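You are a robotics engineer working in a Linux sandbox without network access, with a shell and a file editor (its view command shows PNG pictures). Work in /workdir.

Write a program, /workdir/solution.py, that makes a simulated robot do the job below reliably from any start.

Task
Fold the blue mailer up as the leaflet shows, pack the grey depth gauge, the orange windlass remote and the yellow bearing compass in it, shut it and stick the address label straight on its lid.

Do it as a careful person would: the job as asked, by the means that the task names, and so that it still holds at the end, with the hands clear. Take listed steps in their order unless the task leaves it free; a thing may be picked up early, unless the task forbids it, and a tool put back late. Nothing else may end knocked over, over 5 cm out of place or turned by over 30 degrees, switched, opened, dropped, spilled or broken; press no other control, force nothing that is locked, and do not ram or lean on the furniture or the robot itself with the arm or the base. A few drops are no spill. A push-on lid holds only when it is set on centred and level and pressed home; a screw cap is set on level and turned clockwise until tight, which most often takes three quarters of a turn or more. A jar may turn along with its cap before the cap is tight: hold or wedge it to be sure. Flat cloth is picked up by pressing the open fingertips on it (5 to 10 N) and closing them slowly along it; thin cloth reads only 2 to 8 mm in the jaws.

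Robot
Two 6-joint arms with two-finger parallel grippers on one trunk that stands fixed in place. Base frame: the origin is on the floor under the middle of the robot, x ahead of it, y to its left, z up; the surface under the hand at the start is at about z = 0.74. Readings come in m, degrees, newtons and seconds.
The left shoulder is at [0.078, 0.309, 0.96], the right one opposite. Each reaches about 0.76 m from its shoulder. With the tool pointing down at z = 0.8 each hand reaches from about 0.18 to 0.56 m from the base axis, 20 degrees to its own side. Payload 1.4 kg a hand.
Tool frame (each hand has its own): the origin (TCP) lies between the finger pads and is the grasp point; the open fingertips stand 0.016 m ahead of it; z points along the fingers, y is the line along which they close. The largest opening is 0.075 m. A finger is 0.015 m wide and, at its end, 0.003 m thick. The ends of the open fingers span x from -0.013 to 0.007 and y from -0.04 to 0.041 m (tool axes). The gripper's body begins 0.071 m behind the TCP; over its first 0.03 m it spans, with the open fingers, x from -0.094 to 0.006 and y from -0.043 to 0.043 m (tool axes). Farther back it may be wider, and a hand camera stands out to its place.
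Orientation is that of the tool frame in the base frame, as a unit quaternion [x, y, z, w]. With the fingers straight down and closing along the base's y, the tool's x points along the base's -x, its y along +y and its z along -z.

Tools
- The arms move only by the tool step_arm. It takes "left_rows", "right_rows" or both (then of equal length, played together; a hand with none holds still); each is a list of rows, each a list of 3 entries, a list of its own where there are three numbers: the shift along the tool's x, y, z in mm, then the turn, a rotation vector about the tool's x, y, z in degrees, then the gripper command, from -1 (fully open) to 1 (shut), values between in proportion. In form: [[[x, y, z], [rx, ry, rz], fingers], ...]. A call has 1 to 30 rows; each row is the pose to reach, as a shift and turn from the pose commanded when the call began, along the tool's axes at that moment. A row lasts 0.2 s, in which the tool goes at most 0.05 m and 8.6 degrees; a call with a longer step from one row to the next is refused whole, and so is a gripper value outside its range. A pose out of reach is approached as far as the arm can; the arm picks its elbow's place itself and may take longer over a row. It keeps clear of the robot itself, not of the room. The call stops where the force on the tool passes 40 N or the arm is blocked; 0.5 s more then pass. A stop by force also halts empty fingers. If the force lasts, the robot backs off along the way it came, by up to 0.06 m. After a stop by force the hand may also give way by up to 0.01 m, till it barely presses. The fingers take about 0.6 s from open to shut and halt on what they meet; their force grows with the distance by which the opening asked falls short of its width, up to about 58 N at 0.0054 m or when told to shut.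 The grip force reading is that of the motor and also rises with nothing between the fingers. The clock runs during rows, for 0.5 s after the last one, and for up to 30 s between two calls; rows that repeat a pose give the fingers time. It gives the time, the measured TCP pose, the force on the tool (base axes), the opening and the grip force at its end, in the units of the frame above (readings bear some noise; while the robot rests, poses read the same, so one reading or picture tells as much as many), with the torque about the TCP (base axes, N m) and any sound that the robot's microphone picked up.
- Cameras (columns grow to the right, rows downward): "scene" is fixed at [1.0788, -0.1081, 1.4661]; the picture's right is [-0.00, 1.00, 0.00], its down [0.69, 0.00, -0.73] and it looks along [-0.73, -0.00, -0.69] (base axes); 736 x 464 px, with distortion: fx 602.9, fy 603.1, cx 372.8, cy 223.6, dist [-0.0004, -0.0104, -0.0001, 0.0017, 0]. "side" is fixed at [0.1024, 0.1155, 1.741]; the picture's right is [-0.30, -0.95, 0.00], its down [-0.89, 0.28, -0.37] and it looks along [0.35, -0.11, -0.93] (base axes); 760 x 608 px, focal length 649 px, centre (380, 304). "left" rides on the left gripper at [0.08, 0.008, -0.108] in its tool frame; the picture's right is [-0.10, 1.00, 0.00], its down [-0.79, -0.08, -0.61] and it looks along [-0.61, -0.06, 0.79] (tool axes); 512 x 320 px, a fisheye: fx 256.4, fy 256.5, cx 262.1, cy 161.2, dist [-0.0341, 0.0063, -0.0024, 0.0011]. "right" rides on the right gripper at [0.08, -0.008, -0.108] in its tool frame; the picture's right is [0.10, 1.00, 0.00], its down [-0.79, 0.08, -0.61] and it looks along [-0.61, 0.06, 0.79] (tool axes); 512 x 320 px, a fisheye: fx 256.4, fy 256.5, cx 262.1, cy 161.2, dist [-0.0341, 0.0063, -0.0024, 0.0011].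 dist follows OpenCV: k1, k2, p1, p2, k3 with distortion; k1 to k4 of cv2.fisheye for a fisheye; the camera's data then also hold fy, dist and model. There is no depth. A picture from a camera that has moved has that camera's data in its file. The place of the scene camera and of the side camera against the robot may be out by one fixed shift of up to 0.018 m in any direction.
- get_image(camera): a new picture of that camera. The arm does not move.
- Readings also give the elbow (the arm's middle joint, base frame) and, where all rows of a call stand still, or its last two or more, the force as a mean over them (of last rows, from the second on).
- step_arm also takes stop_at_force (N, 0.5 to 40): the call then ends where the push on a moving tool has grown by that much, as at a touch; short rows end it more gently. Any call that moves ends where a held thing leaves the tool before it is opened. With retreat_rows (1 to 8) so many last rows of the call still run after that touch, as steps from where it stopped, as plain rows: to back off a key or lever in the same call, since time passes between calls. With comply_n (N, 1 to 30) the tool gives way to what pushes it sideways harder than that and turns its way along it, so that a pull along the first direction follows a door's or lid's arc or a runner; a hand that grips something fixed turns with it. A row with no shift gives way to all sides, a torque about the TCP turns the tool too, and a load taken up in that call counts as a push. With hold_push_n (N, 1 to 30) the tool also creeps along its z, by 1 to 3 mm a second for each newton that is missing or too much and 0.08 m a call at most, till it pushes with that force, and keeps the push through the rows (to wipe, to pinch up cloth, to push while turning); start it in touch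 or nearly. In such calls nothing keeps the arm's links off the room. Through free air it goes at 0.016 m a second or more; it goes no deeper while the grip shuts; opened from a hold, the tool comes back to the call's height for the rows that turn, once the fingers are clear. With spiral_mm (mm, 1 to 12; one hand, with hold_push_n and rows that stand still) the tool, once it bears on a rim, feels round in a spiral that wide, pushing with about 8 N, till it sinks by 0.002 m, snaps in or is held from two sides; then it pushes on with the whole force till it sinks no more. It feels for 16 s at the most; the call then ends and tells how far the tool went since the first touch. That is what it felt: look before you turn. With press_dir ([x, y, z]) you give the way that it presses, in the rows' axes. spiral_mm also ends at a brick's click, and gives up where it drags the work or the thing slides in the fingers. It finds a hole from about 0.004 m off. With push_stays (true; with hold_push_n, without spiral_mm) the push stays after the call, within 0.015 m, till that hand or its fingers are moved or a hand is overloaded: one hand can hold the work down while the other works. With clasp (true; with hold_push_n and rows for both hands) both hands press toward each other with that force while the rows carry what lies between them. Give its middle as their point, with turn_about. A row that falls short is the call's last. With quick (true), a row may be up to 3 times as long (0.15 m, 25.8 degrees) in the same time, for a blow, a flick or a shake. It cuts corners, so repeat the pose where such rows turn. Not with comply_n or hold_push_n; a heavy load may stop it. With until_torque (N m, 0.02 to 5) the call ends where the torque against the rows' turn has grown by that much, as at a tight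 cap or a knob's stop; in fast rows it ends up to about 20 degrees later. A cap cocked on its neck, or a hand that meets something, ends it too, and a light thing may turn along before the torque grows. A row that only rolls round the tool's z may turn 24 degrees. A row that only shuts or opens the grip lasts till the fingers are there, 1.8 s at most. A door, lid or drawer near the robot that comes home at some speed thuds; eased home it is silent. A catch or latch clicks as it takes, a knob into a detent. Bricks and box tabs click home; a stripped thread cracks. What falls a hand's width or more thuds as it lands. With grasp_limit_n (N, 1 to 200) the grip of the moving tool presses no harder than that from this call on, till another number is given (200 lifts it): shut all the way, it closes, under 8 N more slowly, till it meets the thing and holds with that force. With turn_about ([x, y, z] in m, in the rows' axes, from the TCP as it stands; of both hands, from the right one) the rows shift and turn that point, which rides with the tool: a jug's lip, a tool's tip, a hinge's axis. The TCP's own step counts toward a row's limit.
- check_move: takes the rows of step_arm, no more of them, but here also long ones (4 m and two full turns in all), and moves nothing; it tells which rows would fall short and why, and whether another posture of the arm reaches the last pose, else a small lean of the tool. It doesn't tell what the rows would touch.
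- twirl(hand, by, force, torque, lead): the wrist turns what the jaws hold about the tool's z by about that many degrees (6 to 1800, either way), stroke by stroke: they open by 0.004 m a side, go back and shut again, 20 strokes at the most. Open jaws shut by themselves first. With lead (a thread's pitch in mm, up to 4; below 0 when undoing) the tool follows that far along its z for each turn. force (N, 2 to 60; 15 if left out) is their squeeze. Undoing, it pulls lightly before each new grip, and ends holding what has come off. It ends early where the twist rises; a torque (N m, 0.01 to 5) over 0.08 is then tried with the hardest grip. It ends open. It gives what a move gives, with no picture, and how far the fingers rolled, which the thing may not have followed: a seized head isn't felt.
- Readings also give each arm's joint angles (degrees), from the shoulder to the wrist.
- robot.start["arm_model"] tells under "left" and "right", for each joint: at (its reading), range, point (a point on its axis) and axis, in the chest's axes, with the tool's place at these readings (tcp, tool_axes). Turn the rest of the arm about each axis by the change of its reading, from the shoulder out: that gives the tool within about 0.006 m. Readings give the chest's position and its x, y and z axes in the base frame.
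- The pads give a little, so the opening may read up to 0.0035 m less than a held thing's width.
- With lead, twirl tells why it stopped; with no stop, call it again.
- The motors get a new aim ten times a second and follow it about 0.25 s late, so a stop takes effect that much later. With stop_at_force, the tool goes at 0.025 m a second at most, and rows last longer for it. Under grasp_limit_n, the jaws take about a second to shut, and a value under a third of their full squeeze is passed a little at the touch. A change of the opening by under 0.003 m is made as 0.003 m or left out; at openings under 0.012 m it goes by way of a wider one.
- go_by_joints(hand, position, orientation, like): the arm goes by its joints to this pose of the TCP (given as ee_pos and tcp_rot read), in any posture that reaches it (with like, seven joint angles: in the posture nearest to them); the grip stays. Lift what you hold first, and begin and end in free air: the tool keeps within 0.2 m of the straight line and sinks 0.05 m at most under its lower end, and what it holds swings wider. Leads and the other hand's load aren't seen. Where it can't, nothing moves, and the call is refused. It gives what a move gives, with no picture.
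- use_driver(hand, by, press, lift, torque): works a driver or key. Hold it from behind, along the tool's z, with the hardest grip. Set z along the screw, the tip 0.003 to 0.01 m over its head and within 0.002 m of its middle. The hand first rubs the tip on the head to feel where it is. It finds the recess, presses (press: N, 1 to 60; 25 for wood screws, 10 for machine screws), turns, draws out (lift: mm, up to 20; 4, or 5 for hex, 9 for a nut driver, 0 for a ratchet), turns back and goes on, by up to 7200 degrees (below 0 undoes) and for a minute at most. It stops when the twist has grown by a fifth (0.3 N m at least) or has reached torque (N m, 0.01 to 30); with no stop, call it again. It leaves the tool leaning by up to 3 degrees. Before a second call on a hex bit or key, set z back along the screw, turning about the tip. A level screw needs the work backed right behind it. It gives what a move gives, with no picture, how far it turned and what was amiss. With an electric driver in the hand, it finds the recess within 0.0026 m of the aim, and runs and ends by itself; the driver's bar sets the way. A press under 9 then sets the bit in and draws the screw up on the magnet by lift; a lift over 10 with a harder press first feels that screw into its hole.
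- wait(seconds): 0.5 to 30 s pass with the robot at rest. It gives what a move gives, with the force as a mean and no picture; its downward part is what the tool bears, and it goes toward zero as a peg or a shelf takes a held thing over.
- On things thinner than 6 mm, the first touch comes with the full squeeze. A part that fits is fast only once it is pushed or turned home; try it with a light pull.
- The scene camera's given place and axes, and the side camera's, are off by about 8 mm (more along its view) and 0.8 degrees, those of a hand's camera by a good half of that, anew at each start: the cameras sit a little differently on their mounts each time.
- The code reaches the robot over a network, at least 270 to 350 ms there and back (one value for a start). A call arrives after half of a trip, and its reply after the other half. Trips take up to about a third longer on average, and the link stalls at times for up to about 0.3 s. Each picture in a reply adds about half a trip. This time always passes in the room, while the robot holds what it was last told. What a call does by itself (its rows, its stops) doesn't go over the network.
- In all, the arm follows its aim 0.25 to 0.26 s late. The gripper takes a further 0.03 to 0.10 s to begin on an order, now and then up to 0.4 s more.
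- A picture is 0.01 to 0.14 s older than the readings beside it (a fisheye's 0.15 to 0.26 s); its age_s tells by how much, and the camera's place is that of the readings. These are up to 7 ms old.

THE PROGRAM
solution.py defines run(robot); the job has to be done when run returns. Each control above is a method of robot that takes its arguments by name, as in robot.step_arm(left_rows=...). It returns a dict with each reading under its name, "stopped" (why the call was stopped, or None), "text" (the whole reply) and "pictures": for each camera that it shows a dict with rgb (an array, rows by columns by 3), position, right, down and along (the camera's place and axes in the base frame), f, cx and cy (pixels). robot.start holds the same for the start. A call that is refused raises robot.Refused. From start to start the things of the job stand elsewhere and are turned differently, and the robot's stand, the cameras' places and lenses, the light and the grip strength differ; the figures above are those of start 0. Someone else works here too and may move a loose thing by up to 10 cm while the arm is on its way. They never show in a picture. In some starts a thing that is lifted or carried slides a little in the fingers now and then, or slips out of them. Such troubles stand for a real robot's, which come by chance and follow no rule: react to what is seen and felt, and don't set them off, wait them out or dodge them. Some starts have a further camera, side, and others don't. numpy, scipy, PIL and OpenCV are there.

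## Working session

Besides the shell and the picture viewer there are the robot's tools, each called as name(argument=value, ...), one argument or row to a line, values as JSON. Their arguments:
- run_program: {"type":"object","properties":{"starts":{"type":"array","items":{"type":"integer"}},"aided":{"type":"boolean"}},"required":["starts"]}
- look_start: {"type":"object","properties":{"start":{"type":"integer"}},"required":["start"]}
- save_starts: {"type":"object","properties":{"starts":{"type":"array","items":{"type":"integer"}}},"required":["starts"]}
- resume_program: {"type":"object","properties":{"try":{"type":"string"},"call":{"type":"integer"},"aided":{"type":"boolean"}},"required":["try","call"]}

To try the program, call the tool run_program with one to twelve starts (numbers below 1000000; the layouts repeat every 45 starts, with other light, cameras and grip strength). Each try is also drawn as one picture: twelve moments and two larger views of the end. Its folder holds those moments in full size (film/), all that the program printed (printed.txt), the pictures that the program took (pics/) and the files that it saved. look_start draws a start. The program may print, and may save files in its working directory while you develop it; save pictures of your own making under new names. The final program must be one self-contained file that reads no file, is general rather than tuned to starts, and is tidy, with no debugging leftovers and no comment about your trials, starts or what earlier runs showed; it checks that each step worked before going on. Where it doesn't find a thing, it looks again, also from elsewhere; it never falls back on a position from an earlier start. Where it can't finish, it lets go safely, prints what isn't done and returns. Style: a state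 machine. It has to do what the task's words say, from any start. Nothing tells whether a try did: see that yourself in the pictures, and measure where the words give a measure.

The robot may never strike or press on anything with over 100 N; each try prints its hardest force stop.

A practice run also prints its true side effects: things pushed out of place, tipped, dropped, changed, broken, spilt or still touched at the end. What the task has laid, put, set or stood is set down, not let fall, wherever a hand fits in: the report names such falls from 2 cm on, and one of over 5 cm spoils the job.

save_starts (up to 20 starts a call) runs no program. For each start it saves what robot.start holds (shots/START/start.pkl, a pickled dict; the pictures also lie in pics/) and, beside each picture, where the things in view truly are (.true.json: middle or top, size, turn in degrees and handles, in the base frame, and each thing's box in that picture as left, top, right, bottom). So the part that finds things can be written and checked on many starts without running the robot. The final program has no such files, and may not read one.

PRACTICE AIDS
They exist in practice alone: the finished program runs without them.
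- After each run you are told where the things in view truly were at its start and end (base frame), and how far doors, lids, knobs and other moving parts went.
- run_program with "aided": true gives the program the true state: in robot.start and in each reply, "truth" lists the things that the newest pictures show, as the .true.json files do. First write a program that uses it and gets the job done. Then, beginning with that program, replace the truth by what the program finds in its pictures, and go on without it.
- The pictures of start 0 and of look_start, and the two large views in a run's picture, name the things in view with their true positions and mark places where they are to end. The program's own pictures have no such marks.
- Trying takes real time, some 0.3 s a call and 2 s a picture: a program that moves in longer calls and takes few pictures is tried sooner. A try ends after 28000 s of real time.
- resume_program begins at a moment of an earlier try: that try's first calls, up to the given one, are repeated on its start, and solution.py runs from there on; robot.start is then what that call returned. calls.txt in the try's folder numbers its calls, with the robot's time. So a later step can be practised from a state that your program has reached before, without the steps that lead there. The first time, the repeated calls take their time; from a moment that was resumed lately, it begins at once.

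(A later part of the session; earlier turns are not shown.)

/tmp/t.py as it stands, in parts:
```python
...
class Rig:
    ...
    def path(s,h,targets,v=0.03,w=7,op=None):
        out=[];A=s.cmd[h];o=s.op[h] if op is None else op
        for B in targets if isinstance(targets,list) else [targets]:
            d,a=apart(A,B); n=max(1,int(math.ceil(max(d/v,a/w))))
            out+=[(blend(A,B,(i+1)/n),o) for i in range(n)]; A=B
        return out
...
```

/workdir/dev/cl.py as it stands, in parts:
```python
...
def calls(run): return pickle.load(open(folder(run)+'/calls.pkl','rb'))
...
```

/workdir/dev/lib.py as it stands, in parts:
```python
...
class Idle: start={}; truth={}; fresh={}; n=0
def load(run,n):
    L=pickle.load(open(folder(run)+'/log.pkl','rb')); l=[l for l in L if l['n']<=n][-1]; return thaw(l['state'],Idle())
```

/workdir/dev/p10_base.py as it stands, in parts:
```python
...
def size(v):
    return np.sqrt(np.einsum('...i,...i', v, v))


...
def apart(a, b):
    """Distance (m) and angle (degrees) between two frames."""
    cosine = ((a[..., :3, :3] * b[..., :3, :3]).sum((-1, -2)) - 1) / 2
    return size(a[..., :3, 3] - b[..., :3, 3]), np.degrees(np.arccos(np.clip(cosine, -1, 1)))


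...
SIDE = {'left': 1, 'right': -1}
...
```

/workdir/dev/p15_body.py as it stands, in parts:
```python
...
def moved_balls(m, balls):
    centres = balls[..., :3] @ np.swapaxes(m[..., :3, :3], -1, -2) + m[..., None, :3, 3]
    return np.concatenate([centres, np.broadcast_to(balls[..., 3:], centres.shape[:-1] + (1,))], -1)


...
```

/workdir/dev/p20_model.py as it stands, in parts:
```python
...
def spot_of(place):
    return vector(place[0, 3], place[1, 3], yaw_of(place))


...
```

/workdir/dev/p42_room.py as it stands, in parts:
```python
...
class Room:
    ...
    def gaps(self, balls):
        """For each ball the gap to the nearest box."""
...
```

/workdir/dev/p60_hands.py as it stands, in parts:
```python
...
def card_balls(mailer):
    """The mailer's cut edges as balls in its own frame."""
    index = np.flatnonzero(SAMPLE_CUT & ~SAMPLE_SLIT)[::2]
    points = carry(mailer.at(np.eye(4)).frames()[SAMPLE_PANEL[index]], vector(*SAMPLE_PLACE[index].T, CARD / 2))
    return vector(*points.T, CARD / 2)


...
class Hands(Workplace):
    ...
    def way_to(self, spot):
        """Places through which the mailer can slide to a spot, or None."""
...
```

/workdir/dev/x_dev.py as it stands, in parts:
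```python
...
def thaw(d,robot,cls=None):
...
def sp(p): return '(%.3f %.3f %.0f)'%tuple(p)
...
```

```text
truly, at the start (base frame, m): blue mailer middle [0.24, -0.175, 0.741], turned -83.0 degrees; grey depth gauge middle [0.509, 0.122, 0.758], turned -98.0 degrees; blue mailer inside top [0.244, -0.175, 0.743], turned -83.0 degrees; orange windlass remote middle [0.419, 0.129, 0.758], turned -91.0 degrees; yellow bearing compass middle [0.334, 0.136, 0.758], turned -95.0 degrees; address label middle [0.394, -0.521, 0.815], turned -64.0 degrees; blue mailer right back ear middle [0.348, -0.291, 0.741], turned to 0.0 degrees (shut 90.0, open 0.0); blue mailer right lid wing middle [0.441, -0.27, 0.741], turned to 0.0 degrees (shut 90.0, open 0.0); blue mailer back wall middle [0.335, -0.164, 0.741], turned to -0.0 degrees (shut 90.0, open 0.0); blue mailer right outer wall middle [0.256, -0.311, 0.741], turned to 0.0 degrees (shut 90.0, open 0.0); blue mailer lid middle [0.427, -0.154, 0.741], turned to -0.0 degrees (shut 90.0, open 0.0); blue mailer right wall top middle [0.26, -0.348, 0.741], turned to 0.0 degrees (shut 90.0, open 0.0); blue mailer right inner wall middle [0.264, -0.384, 0.741], turned to 0.0 degrees (shut 90.0, open 0.0); blue mailer tuck flap middle [0.517, -0.143, 0.741], turned to -0.0 degrees (shut 90.0, open 0.0); label feeder middle [0.428, -0.505, 0.777], turned -64.0 degrees; teal crew t-shirt middle [0.522, 0.356, 0.774], its own corners (two of the hem, then the upper outer ends) [[0.488, 0.245, 0.751], [0.579, 0.351, 0.746], [0.565, 0.364, 0.758], [0.448, 0.317, 0.745]], the middle of its top edge [0.551, 0.419, 0.749], 19% lying open
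truly, at the end (base frame, m): blue mailer middle [0.312, -0.264, 0.812], turned -34.0 degrees; grey depth gauge middle [0.509, 0.122, 0.758], turned -98.0 degrees; blue mailer inside top [0.314, -0.261, 0.811], turned -34.0 degrees; orange windlass remote middle [0.419, 0.129, 0.758], turned -91.0 degrees; yellow bearing compass middle [0.334, 0.136, 0.758], turned -95.0 degrees; address label middle [0.393, -0.524, 0.815], turned -63.0 degrees; blue mailer right back ear middle [0.432, -0.25, 0.779], turned to 95.4 degrees (shut 90.0, open 0.0); blue mailer right front ear middle [0.399, -0.333, 0.832], turned to 86.6 degrees (shut 90.0, open 0.0); blue mailer back wall middle [0.35, -0.19, 0.779], turned to 42.3 degrees (shut 90.0, open 0.0); blue mailer front wall middle [0.309, -0.3, 0.875], turned to 84.2 degrees (shut 90.0, open 0.0); blue mailer lid middle [0.402, -0.113, 0.781], turned to -5.6 degrees (shut 90.0, open 0.0); blue mailer right lid wing middle [0.496, -0.175, 0.75], turned to 1.3 degrees (shut 90.0, open 0.0); blue mailer right outer wall middle [0.425, -0.334, 0.781], turned to 13.4 degrees (shut 90.0, open 0.0); blue mailer left back ear middle [0.273, -0.144, 0.833], turned to 88.0 degrees (shut 90.0, open 0.0); blue mailer right wall top middle [0.458, -0.35, 0.777], turned to 0.5 degrees (shut 90.0, open 0.0); blue mailer right inner wall middle [0.492, -0.362, 0.779], turned to 10.6 degrees (shut 90.0, open 0.0)
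truly, parts that move: blue mailer right back ear turns from 90 (shut) to 0 (open) degrees: 0 at the start, 0 to 161.9 on the way, 95.4 at the end; blue mailer right lid wing turns from 90 (shut) to 0 (open) degrees: 0 at the start, 0 to 1.3 on the way, 1.3 at the end; blue mailer back wall turns from 90 (shut) to 0 (open) degrees: -0 at the start, -0.3 to 92.2 on the way, 42.3 at the end; blue mailer right outer wall turns from 90 (shut) to 0 (open) degrees: 0 at the start, -0.1 to 19.7 on the way, 13.4 at the end; blue mailer lid turns from 90 (shut) to 0 (open) degrees: -0 at the start, -17.4 to 0.1 on the way, -5.6 at the end; blue mailer right wall top turns from 90 (shut) to 0 (open) degrees: 0 at the start, -0.2 to 7.3 on the way, 0.5 at the end; blue mailer right inner wall turns from 90 (shut) to 0 (open) degrees: 0 at the start, 0 to 25.6 on the way, 10.6 at the end; blue mailer tuck flap turns from 90 (shut) to 0 (open) degrees: -0 at the start, -0.1 to -0 on the way, -0.1 at the end
END fold the ears 484 t1085 cpu181 RbkE=95 bk=42 Router=13 lid=-6 Rinner=11 Linner=15 Ltop=2 Louter=3 LbkE=88 fr=84 RfrE=87 LfrE=-8
438 fold the ears: there is no room for the hands
459 fold the ears: stopped in row 3 (right hand): the arm was blocked; the commanded pose
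468 fold the ears: the mailer is not where it was
472 fold the ears: the mailer is not where it was
476 fold the ears: the mailer is not where it was
480 fold the ears: the mailer is not where it was
484 fold the ears: the mailer is not where it was

start 41: the program ran to its end; ended at 2066 s after 993 calls; force stops 0; side effects: none; picture: runs/075_start41/film.png
truly, at the start (base frame, m): blue mailer middle [0.325, -0.246, 0.741], turned -87.0 degrees; grey depth gauge middle [0.562, 0.122, 0.758], turned -97.0 degrees; blue mailer inside top [0.329, -0.245, 0.743], turned -87.0 degrees; orange windlass remote middle [0.473, 0.129, 0.758], turned -90.0 degrees; yellow bearing compass middle [0.388, 0.135, 0.758], turned -94.0 degrees; address label middle [0.495, -0.477, 0.815], turned -109.0 degrees; blue mailer front wall middle [0.231, -0.251, 0.741], turned to 0.0 degrees (shut 90.0, open 0.0); blue mailer back wall middle [0.42, -0.24, 0.741], turned to -0.0 degrees (shut 90.0, open 0.0); blue mailer left outer wall middle [0.318, -0.109, 0.741], turned to 0.0 degrees (shut 90.0, open 0.0); blue mailer right outer wall middle [0.333, -0.382, 0.741], turned to 0.0 degrees (shut 90.0, open 0.0); blue mailer left front ear middle [0.225, -0.124, 0.741], turned to -0.0 degrees (shut 90.0, open 0.0); blue mailer right front ear middle [0.239, -0.378, 0.741], turned to -0.0 degrees (shut 90.0, open 0.0); blue mailer left back ear middle [0.412, -0.113, 0.741], turned to 0.0 degrees (shut 90.0, open 0.0); blue mailer right back ear middle [0.426, -0.368, 0.741], turned to 0.0 degrees (shut 90.0, open 0.0); blue mailer left wall top middle [0.315, -0.072, 0.741], turned to 0.0 degrees (shut 90.0, open 0.0); blue mailer right wall top middle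 [0.335, -0.419, 0.741], turned to 0.0 degrees (shut 90.0, open 0.0)
truly, at the end (base frame, m): blue mailer middle [0.354, -0.096, 0.741], turned -96.0 degrees; grey depth gauge middle [0.374, -0.045, 0.752], turned -10.0 degrees; blue mailer inside top [0.358, -0.096, 0.743], turned -96.0 degrees; orange windlass remote middle [0.356, -0.096, 0.752], turned -4.0 degrees; yellow bearing compass middle [0.352, -0.152, 0.752], turned -149.0 degrees; address label middle [0.351, -0.121, 0.808], turned -97.0 degrees; blue mailer right wall top middle [0.343, -0.196, 0.809], turned to 80.4 degrees (shut 90.0, open 0.0); blue mailer right outer wall middle [0.343, -0.199, 0.775], turned to 89.7 degrees (shut 90.0, open 0.0); blue mailer right lid wing middle [0.345, -0.187, 0.781], turned to 91.9 degrees (shut 90.0, open 0.0); blue mailer right inner wall middle [0.343, -0.192, 0.777], turned to 98.9 degrees (shut 90.0, open 0.0); blue mailer right front ear middle [0.309, -0.192, 0.774], turned to 89.6 degrees (shut 90.0, open 0.0); blue mailer lid middle [0.355, -0.096, 0.806], turned to 91.3 degrees (shut 90.0, open 0.0); label feeder middle [0.531, -0.489, 0.777], turned -109.0 degrees; teal crew t-shirt middle [0.572, 0.356, 0.774], its own corners (two of the hem, then the upper outer ends) [[0.538, 0.245, 0.751], [0.629, 0.351, 0.746], [0.615, 0.364, 0.758], [0.498, 0.317, 0.745]], the middle of its top edge [0.601, 0.419, 0.749], 19% lying open; blue mailer back wall middle [0.415, -0.103, 0.775], turned to 90.9 degrees (shut 90.0, open 0.0); blue mailer tuck flap middle [0.296, -0.089, 0.774], turned to 88.3 degrees (shut 90.0, open 0.0)
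truly, parts that move: blue mailer front wall turns from 90 (shut) to 0 (open) degrees: 0 at the start, 0 to 146.3 on the way, 89.4 at the end; blue mailer back wall turns from 90 (shut) to 0 (open) degrees: -0 at the start, -0 to 91.1 on the way, 90.9 at the end; blue mailer left outer wall turns from 90 (shut) to 0 (open) degrees: 0 at the start, -0.1 to 90.4 on the way, 89.6 at the end; blue mailer right outer wall turns from 90 (shut) to 0 (open) degrees: 0 at the start, -0.1 to 90.4 on the way, 89.7 at the end; blue mailer left front ear turns from 90 (shut) to 0 (open) degrees: -0 at the start, -27.6 to 147 on the way, 89.5 at the end; blue mailer right front ear turns from 90 (shut) to 0 (open) degrees: -0 at the start, -27.6 to 146.9 on the way, 89.6 at the end; blue mailer left back ear turns from 90 (shut) to 0 (open) degrees: 0 at the start, 0 to 151.9 on the way, 89.6 at the end; blue mailer right back ear turns from 90 (shut) to 0 (open) degrees: 0 at the start, 0 to 149 on the way, 89.6 at the end
END done 993 t2066 cpu323 Ltop=83 Rtop=80 Linner=96 Rinner=99 Rwing=92 lid=91 tuck=88 Lwing=92

start 42: the program ran to its end; ended at 2079 s after 955 calls; force stops 0; side effects: none; picture: runs/075_start42/film.png
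truly, at the start (base frame, m): blue mailer middle [0.305, -0.103, 0.741], turned -108.0 degrees; grey depth gauge middle [0.53, 0.286, 0.758], turned -95.0 degrees; blue mailer inside top [0.309, -0.104, 0.743], turned -108.0 degrees; orange windlass remote middle [0.44, 0.289, 0.758], turned -88.0 degrees; yellow bearing compass middle [0.355, 0.291, 0.758], turned -92.0 degrees; address label middle [0.462, -0.397, 0.815], turned -60.0 degrees; blue mailer back wall middle [0.396, -0.133, 0.741], turned to -0.0 degrees (shut 90.0, open 0.0); blue mailer front wall middle [0.215, -0.074, 0.741], turned to 0.0 degrees (shut 90.0, open 0.0); blue mailer left inner wall middle [0.37, 0.097, 0.741], turned to 0.0 degrees (shut 90.0, open 0.0); blue mailer right outer wall middle [0.263, -0.233, 0.741], turned to 0.0 degrees (shut 90.0, open 0.0); instrument board middle [0.445, 0.289, 0.744], turned -92.0 degrees; blue mailer left outer wall middle [0.347, 0.027, 0.741], turned to 0.0 degrees (shut 90.0, open 0.0); blue mailer left wall top middle [0.359, 0.062, 0.741], turned to 0.0 degrees (shut 90.0, open 0.0); blue mailer right back ear middle [0.355, -0.253, 0.741], turned to 0.0 degrees (shut 90.0, open 0.0); blue mailer left back ear middle [0.434, -0.011, 0.741], turned to 0.0 degrees (shut 90.0, open 0.0); blue mailer right front ear middle [0.177, -0.195, 0.741], turned to -0.0 degrees (shut 90.0, open 0.0)
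truly, at the end (base frame, m): blue mailer middle [0.349, -0.023, 0.741], turned -77.0 degrees; grey depth gauge middle [0.348, 0.033, 0.752], turned -166.0 degrees; blue mailer inside top [0.353, -0.022, 0.743], turned -77.0 degrees; orange windlass remote middle [0.355, -0.021, 0.752], turned -167.0 degrees; yellow bearing compass middle [0.367, -0.077, 0.752], turned 148.0 degrees; address label middle [0.35, -0.036, 0.808], turned -76.0 degrees; label feeder middle [0.495, -0.378, 0.777], turned -60.0 degrees; instrument board middle [0.445, 0.289, 0.744], turned -92.0 degrees; blue mailer right wall top middle [0.371, -0.121, 0.809], turned to 80.7 degrees (shut 90.0, open 0.0); blue mailer right outer wall middle [0.372, -0.124, 0.775], turned to 89.7 degrees (shut 90.0, open 0.0); blue mailer right inner wall middle [0.37, -0.117, 0.777], turned to 98.6 degrees (shut 90.0, open 0.0); blue mailer right lid wing middle [0.37, -0.112, 0.781], turned to 92.2 degrees (shut 90.0, open 0.0); blue mailer right back ear middle [0.404, -0.113, 0.773], turned to 89.6 degrees (shut 90.0, open 0.0); blue mailer left wall top middle [0.327, 0.075, 0.809], turned to 83.1 degrees (shut 90.0, open 0.0); teal crew t-shirt middle [0.522, 0.506, 0.774], its own corners (two of the hem, then the upper outer ends) [[0.488, 0.395, 0.751], [0.579, 0.501, 0.746], [0.565, 0.514, 0.758], [0.448, 0.467, 0.745]], the middle of its top edge [0.551, 0.569, 0.749], 19% lying open; white washing basket middle [0.53, 0.498, 0.77], turned 0.0 degrees
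truly, parts that move: blue mailer back wall turns from 90 (shut) to 0 (open) degrees: -0 at the start, -0 to 91.1 on the way, 91.1 at the end; blue mailer front wall turns from 90 (shut) to 0 (open) degrees: 0 at the start, 0 to 146.9 on the way, 89.3 at the end; blue mailer left inner wall turns from 90 (shut) to 0 (open) degrees: 0 at the start, 0 to 105.3 on the way, 96.3 at the end; blue mailer right outer wall turns from 90 (shut) to 0 (open) degrees: 0 at the start, -0.1 to 90.4 on the way, 89.7 at the end; blue mailer left outer wall turns from 90 (shut) to 0 (open) degrees: 0 at the start, 0 to 90.4 on the way, 89.6 at the end; blue mailer left wall top turns from 90 (shut) to 0 (open) degrees: 0 at the start, -0.5 to 99.3 on the way, 83.1 at the end; blue mailer right back ear turns from 90 (shut) to 0 (open) degrees: 0 at the start, 0 to 146.6 on the way, 89.6 at the end; blue mailer left back ear turns from 90 (shut) to 0 (open) degrees: 0 at the start, 0 to 145.7 on the way, 89.6 at the end
The yellow bearing compass has slipped out of the fingers.
END done 955 t2079 cpu321 Linner=96 Ltop=83 Rtop=81 Rinner=99 Rwing=92 lid=91 tuck=88
657 lay the item: stopped in row 8 (right hand): the held thing left the tool; the comma

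start 43: the program ran to its end; ended at 2459 s after 1152 calls; force stops 0; side effects: none; picture: runs/075_start43/film.png
truly, at the start (base frame, m): blue mailer middle [0.259, -0.178, 0.741], turned -103.0 degrees; grey depth gauge middle [0.528, 0.139, 0.758], turned -106.0 degrees; blue mailer inside top [0.263, -0.179, 0.743], turned -103.0 degrees; orange windlass remote middle [0.44, 0.159, 0.758], turned -99.0 degrees; yellow bearing compass middle [0.357, 0.178, 0.758], turned -103.0 degrees; address label middle [0.45, -0.443, 0.815], turned -111.0 degrees; blue mailer back wall middle [0.352, -0.199, 0.741], turned to -0.0 degrees (shut 90.0, open 0.0); blue mailer front wall middle [0.167, -0.157, 0.741], turned to 0.0 degrees (shut 90.0, open 0.0); blue mailer left outer wall middle [0.289, -0.044, 0.741], turned to 0.0 degrees (shut 90.0, open 0.0); blue mailer left back ear middle [0.379, -0.074, 0.741], turned to 0.0 degrees (shut 90.0, open 0.0); teal crew t-shirt middle [0.522, 0.406, 0.774], its own corners (two of the hem, then the upper outer ends) [[0.488, 0.295, 0.751], [0.579, 0.401, 0.746], [0.565, 0.414, 0.758], [0.448, 0.367, 0.745]], the middle of its top edge [0.551, 0.469, 0.749], 19% lying open; blue mailer right outer wall middle [0.229, -0.312, 0.741], turned to 0.0 degrees (shut 90.0, open 0.0); blue mailer left wall top middle [0.297, -0.008, 0.741], turned to 0.0 degrees (shut 90.0, open 0.0); blue mailer left front ear middle [0.196, -0.033, 0.741], turned to -0.0 degrees (shut 90.0, open 0.0); blue mailer right back ear middle [0.322, -0.323, 0.741], turned to 0.0 degrees (shut 90.0, open 0.0); blue mailer lid middle [0.443, -0.219, 0.741], turned to -0.0 degrees (shut 90.0, open 0.0)
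truly, at the end (base frame, m): blue mailer middle [0.332, -0.058, 0.741], turned -99.0 degrees; grey depth gauge middle [0.352, -0.006, 0.752], turned -12.0 degrees; blue mailer inside top [0.336, -0.059, 0.743], turned -99.0 degrees; orange windlass remote middle [0.342, -0.058, 0.752], turned -10.0 degrees; yellow bearing compass middle [0.334, -0.106, 0.752], turned -95.0 degrees; address label middle [0.332, -0.081, 0.808], turned -100.0 degrees; blue mailer right wall top middle [0.316, -0.157, 0.809], turned to 80.6 degrees (shut 90.0, open 0.0); blue mailer right outer wall middle [0.316, -0.16, 0.775], turned to 89.7 degrees (shut 90.0, open 0.0); blue mailer right back ear middle [0.349, -0.162, 0.773], turned to 89.6 degrees (shut 90.0, open 0.0); label feeder middle [0.486, -0.457, 0.777], turned -111.0 degrees; blue mailer right inner wall middle [0.317, -0.153, 0.777], turned to 98.7 degrees (shut 90.0, open 0.0); blue mailer right lid wing middle [0.318, -0.148, 0.781], turned to 91.7 degrees (shut 90.0, open 0.0); blue mailer right front ear middle [0.282, -0.151, 0.774], turned to 89.6 degrees (shut 90.0, open 0.0); teal crew t-shirt middle [0.522, 0.406, 0.774], its own corners (two of the hem, then the upper outer ends) [[0.488, 0.295, 0.751], [0.579, 0.401, 0.746], [0.565, 0.414, 0.758], [0.448, 0.367, 0.745]], the middle of its top edge [0.551, 0.469, 0.749], 19% lying open; white washing basket middle [0.53, 0.398, 0.77], turned 0.0 degrees; instrument board middle [0.445, 0.158, 0.744], turned -103.0 degrees
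truly, parts that move: blue mailer back wall turns from 90 (shut) to 0 (open) degrees: -0 at the start, -0.1 to 91.1 on the way, 91.1 at the end; blue mailer front wall turns from 90 (shut) to 0 (open) degrees: 0 at the start, 0 to 148 on the way, 89.2 at the end; blue mailer left outer wall turns from 90 (shut) to 0 (open) degrees: 0 at the start, 0 to 90.4 on the way, 89.6 at the end; blue mailer left back ear turns from 90 (shut) to 0 (open) degrees: 0 at the start, 0 to 147.7 on the way, 89.6 at the end; blue mailer right outer wall turns from 90 (shut) to 0 (open) degrees: 0 at the start, -0.1 to 90.4 on the way, 89.7 at the end; blue mailer left wall top turns from 90 (shut) to 0 (open) degrees: 0 at the start, -0.9 to 99.6 on the way, 85.2 at the end; blue mailer left front ear turns from 90 (shut) to 0 (open) degrees: -0 at the start, -32.4 to 146.9 on the way, 89.5 at the end; blue mailer right back ear turns from 90 (shut) to 0 (open) degrees: 0 at the start, 0 to 148.4 on the way, 89.6 at the end
END done 1152 t2459 cpu314 Ltop=85 lid=91 Rtop=81 Rinner=99 Rwing=92 Linner=94 tuck=88
273 lift the back: the fingers hold nothing
305 lift the back: the fingers hold nothing
331 lift the back: the fingers hold nothing
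640 hoist the back: the fingers hold nothing
```

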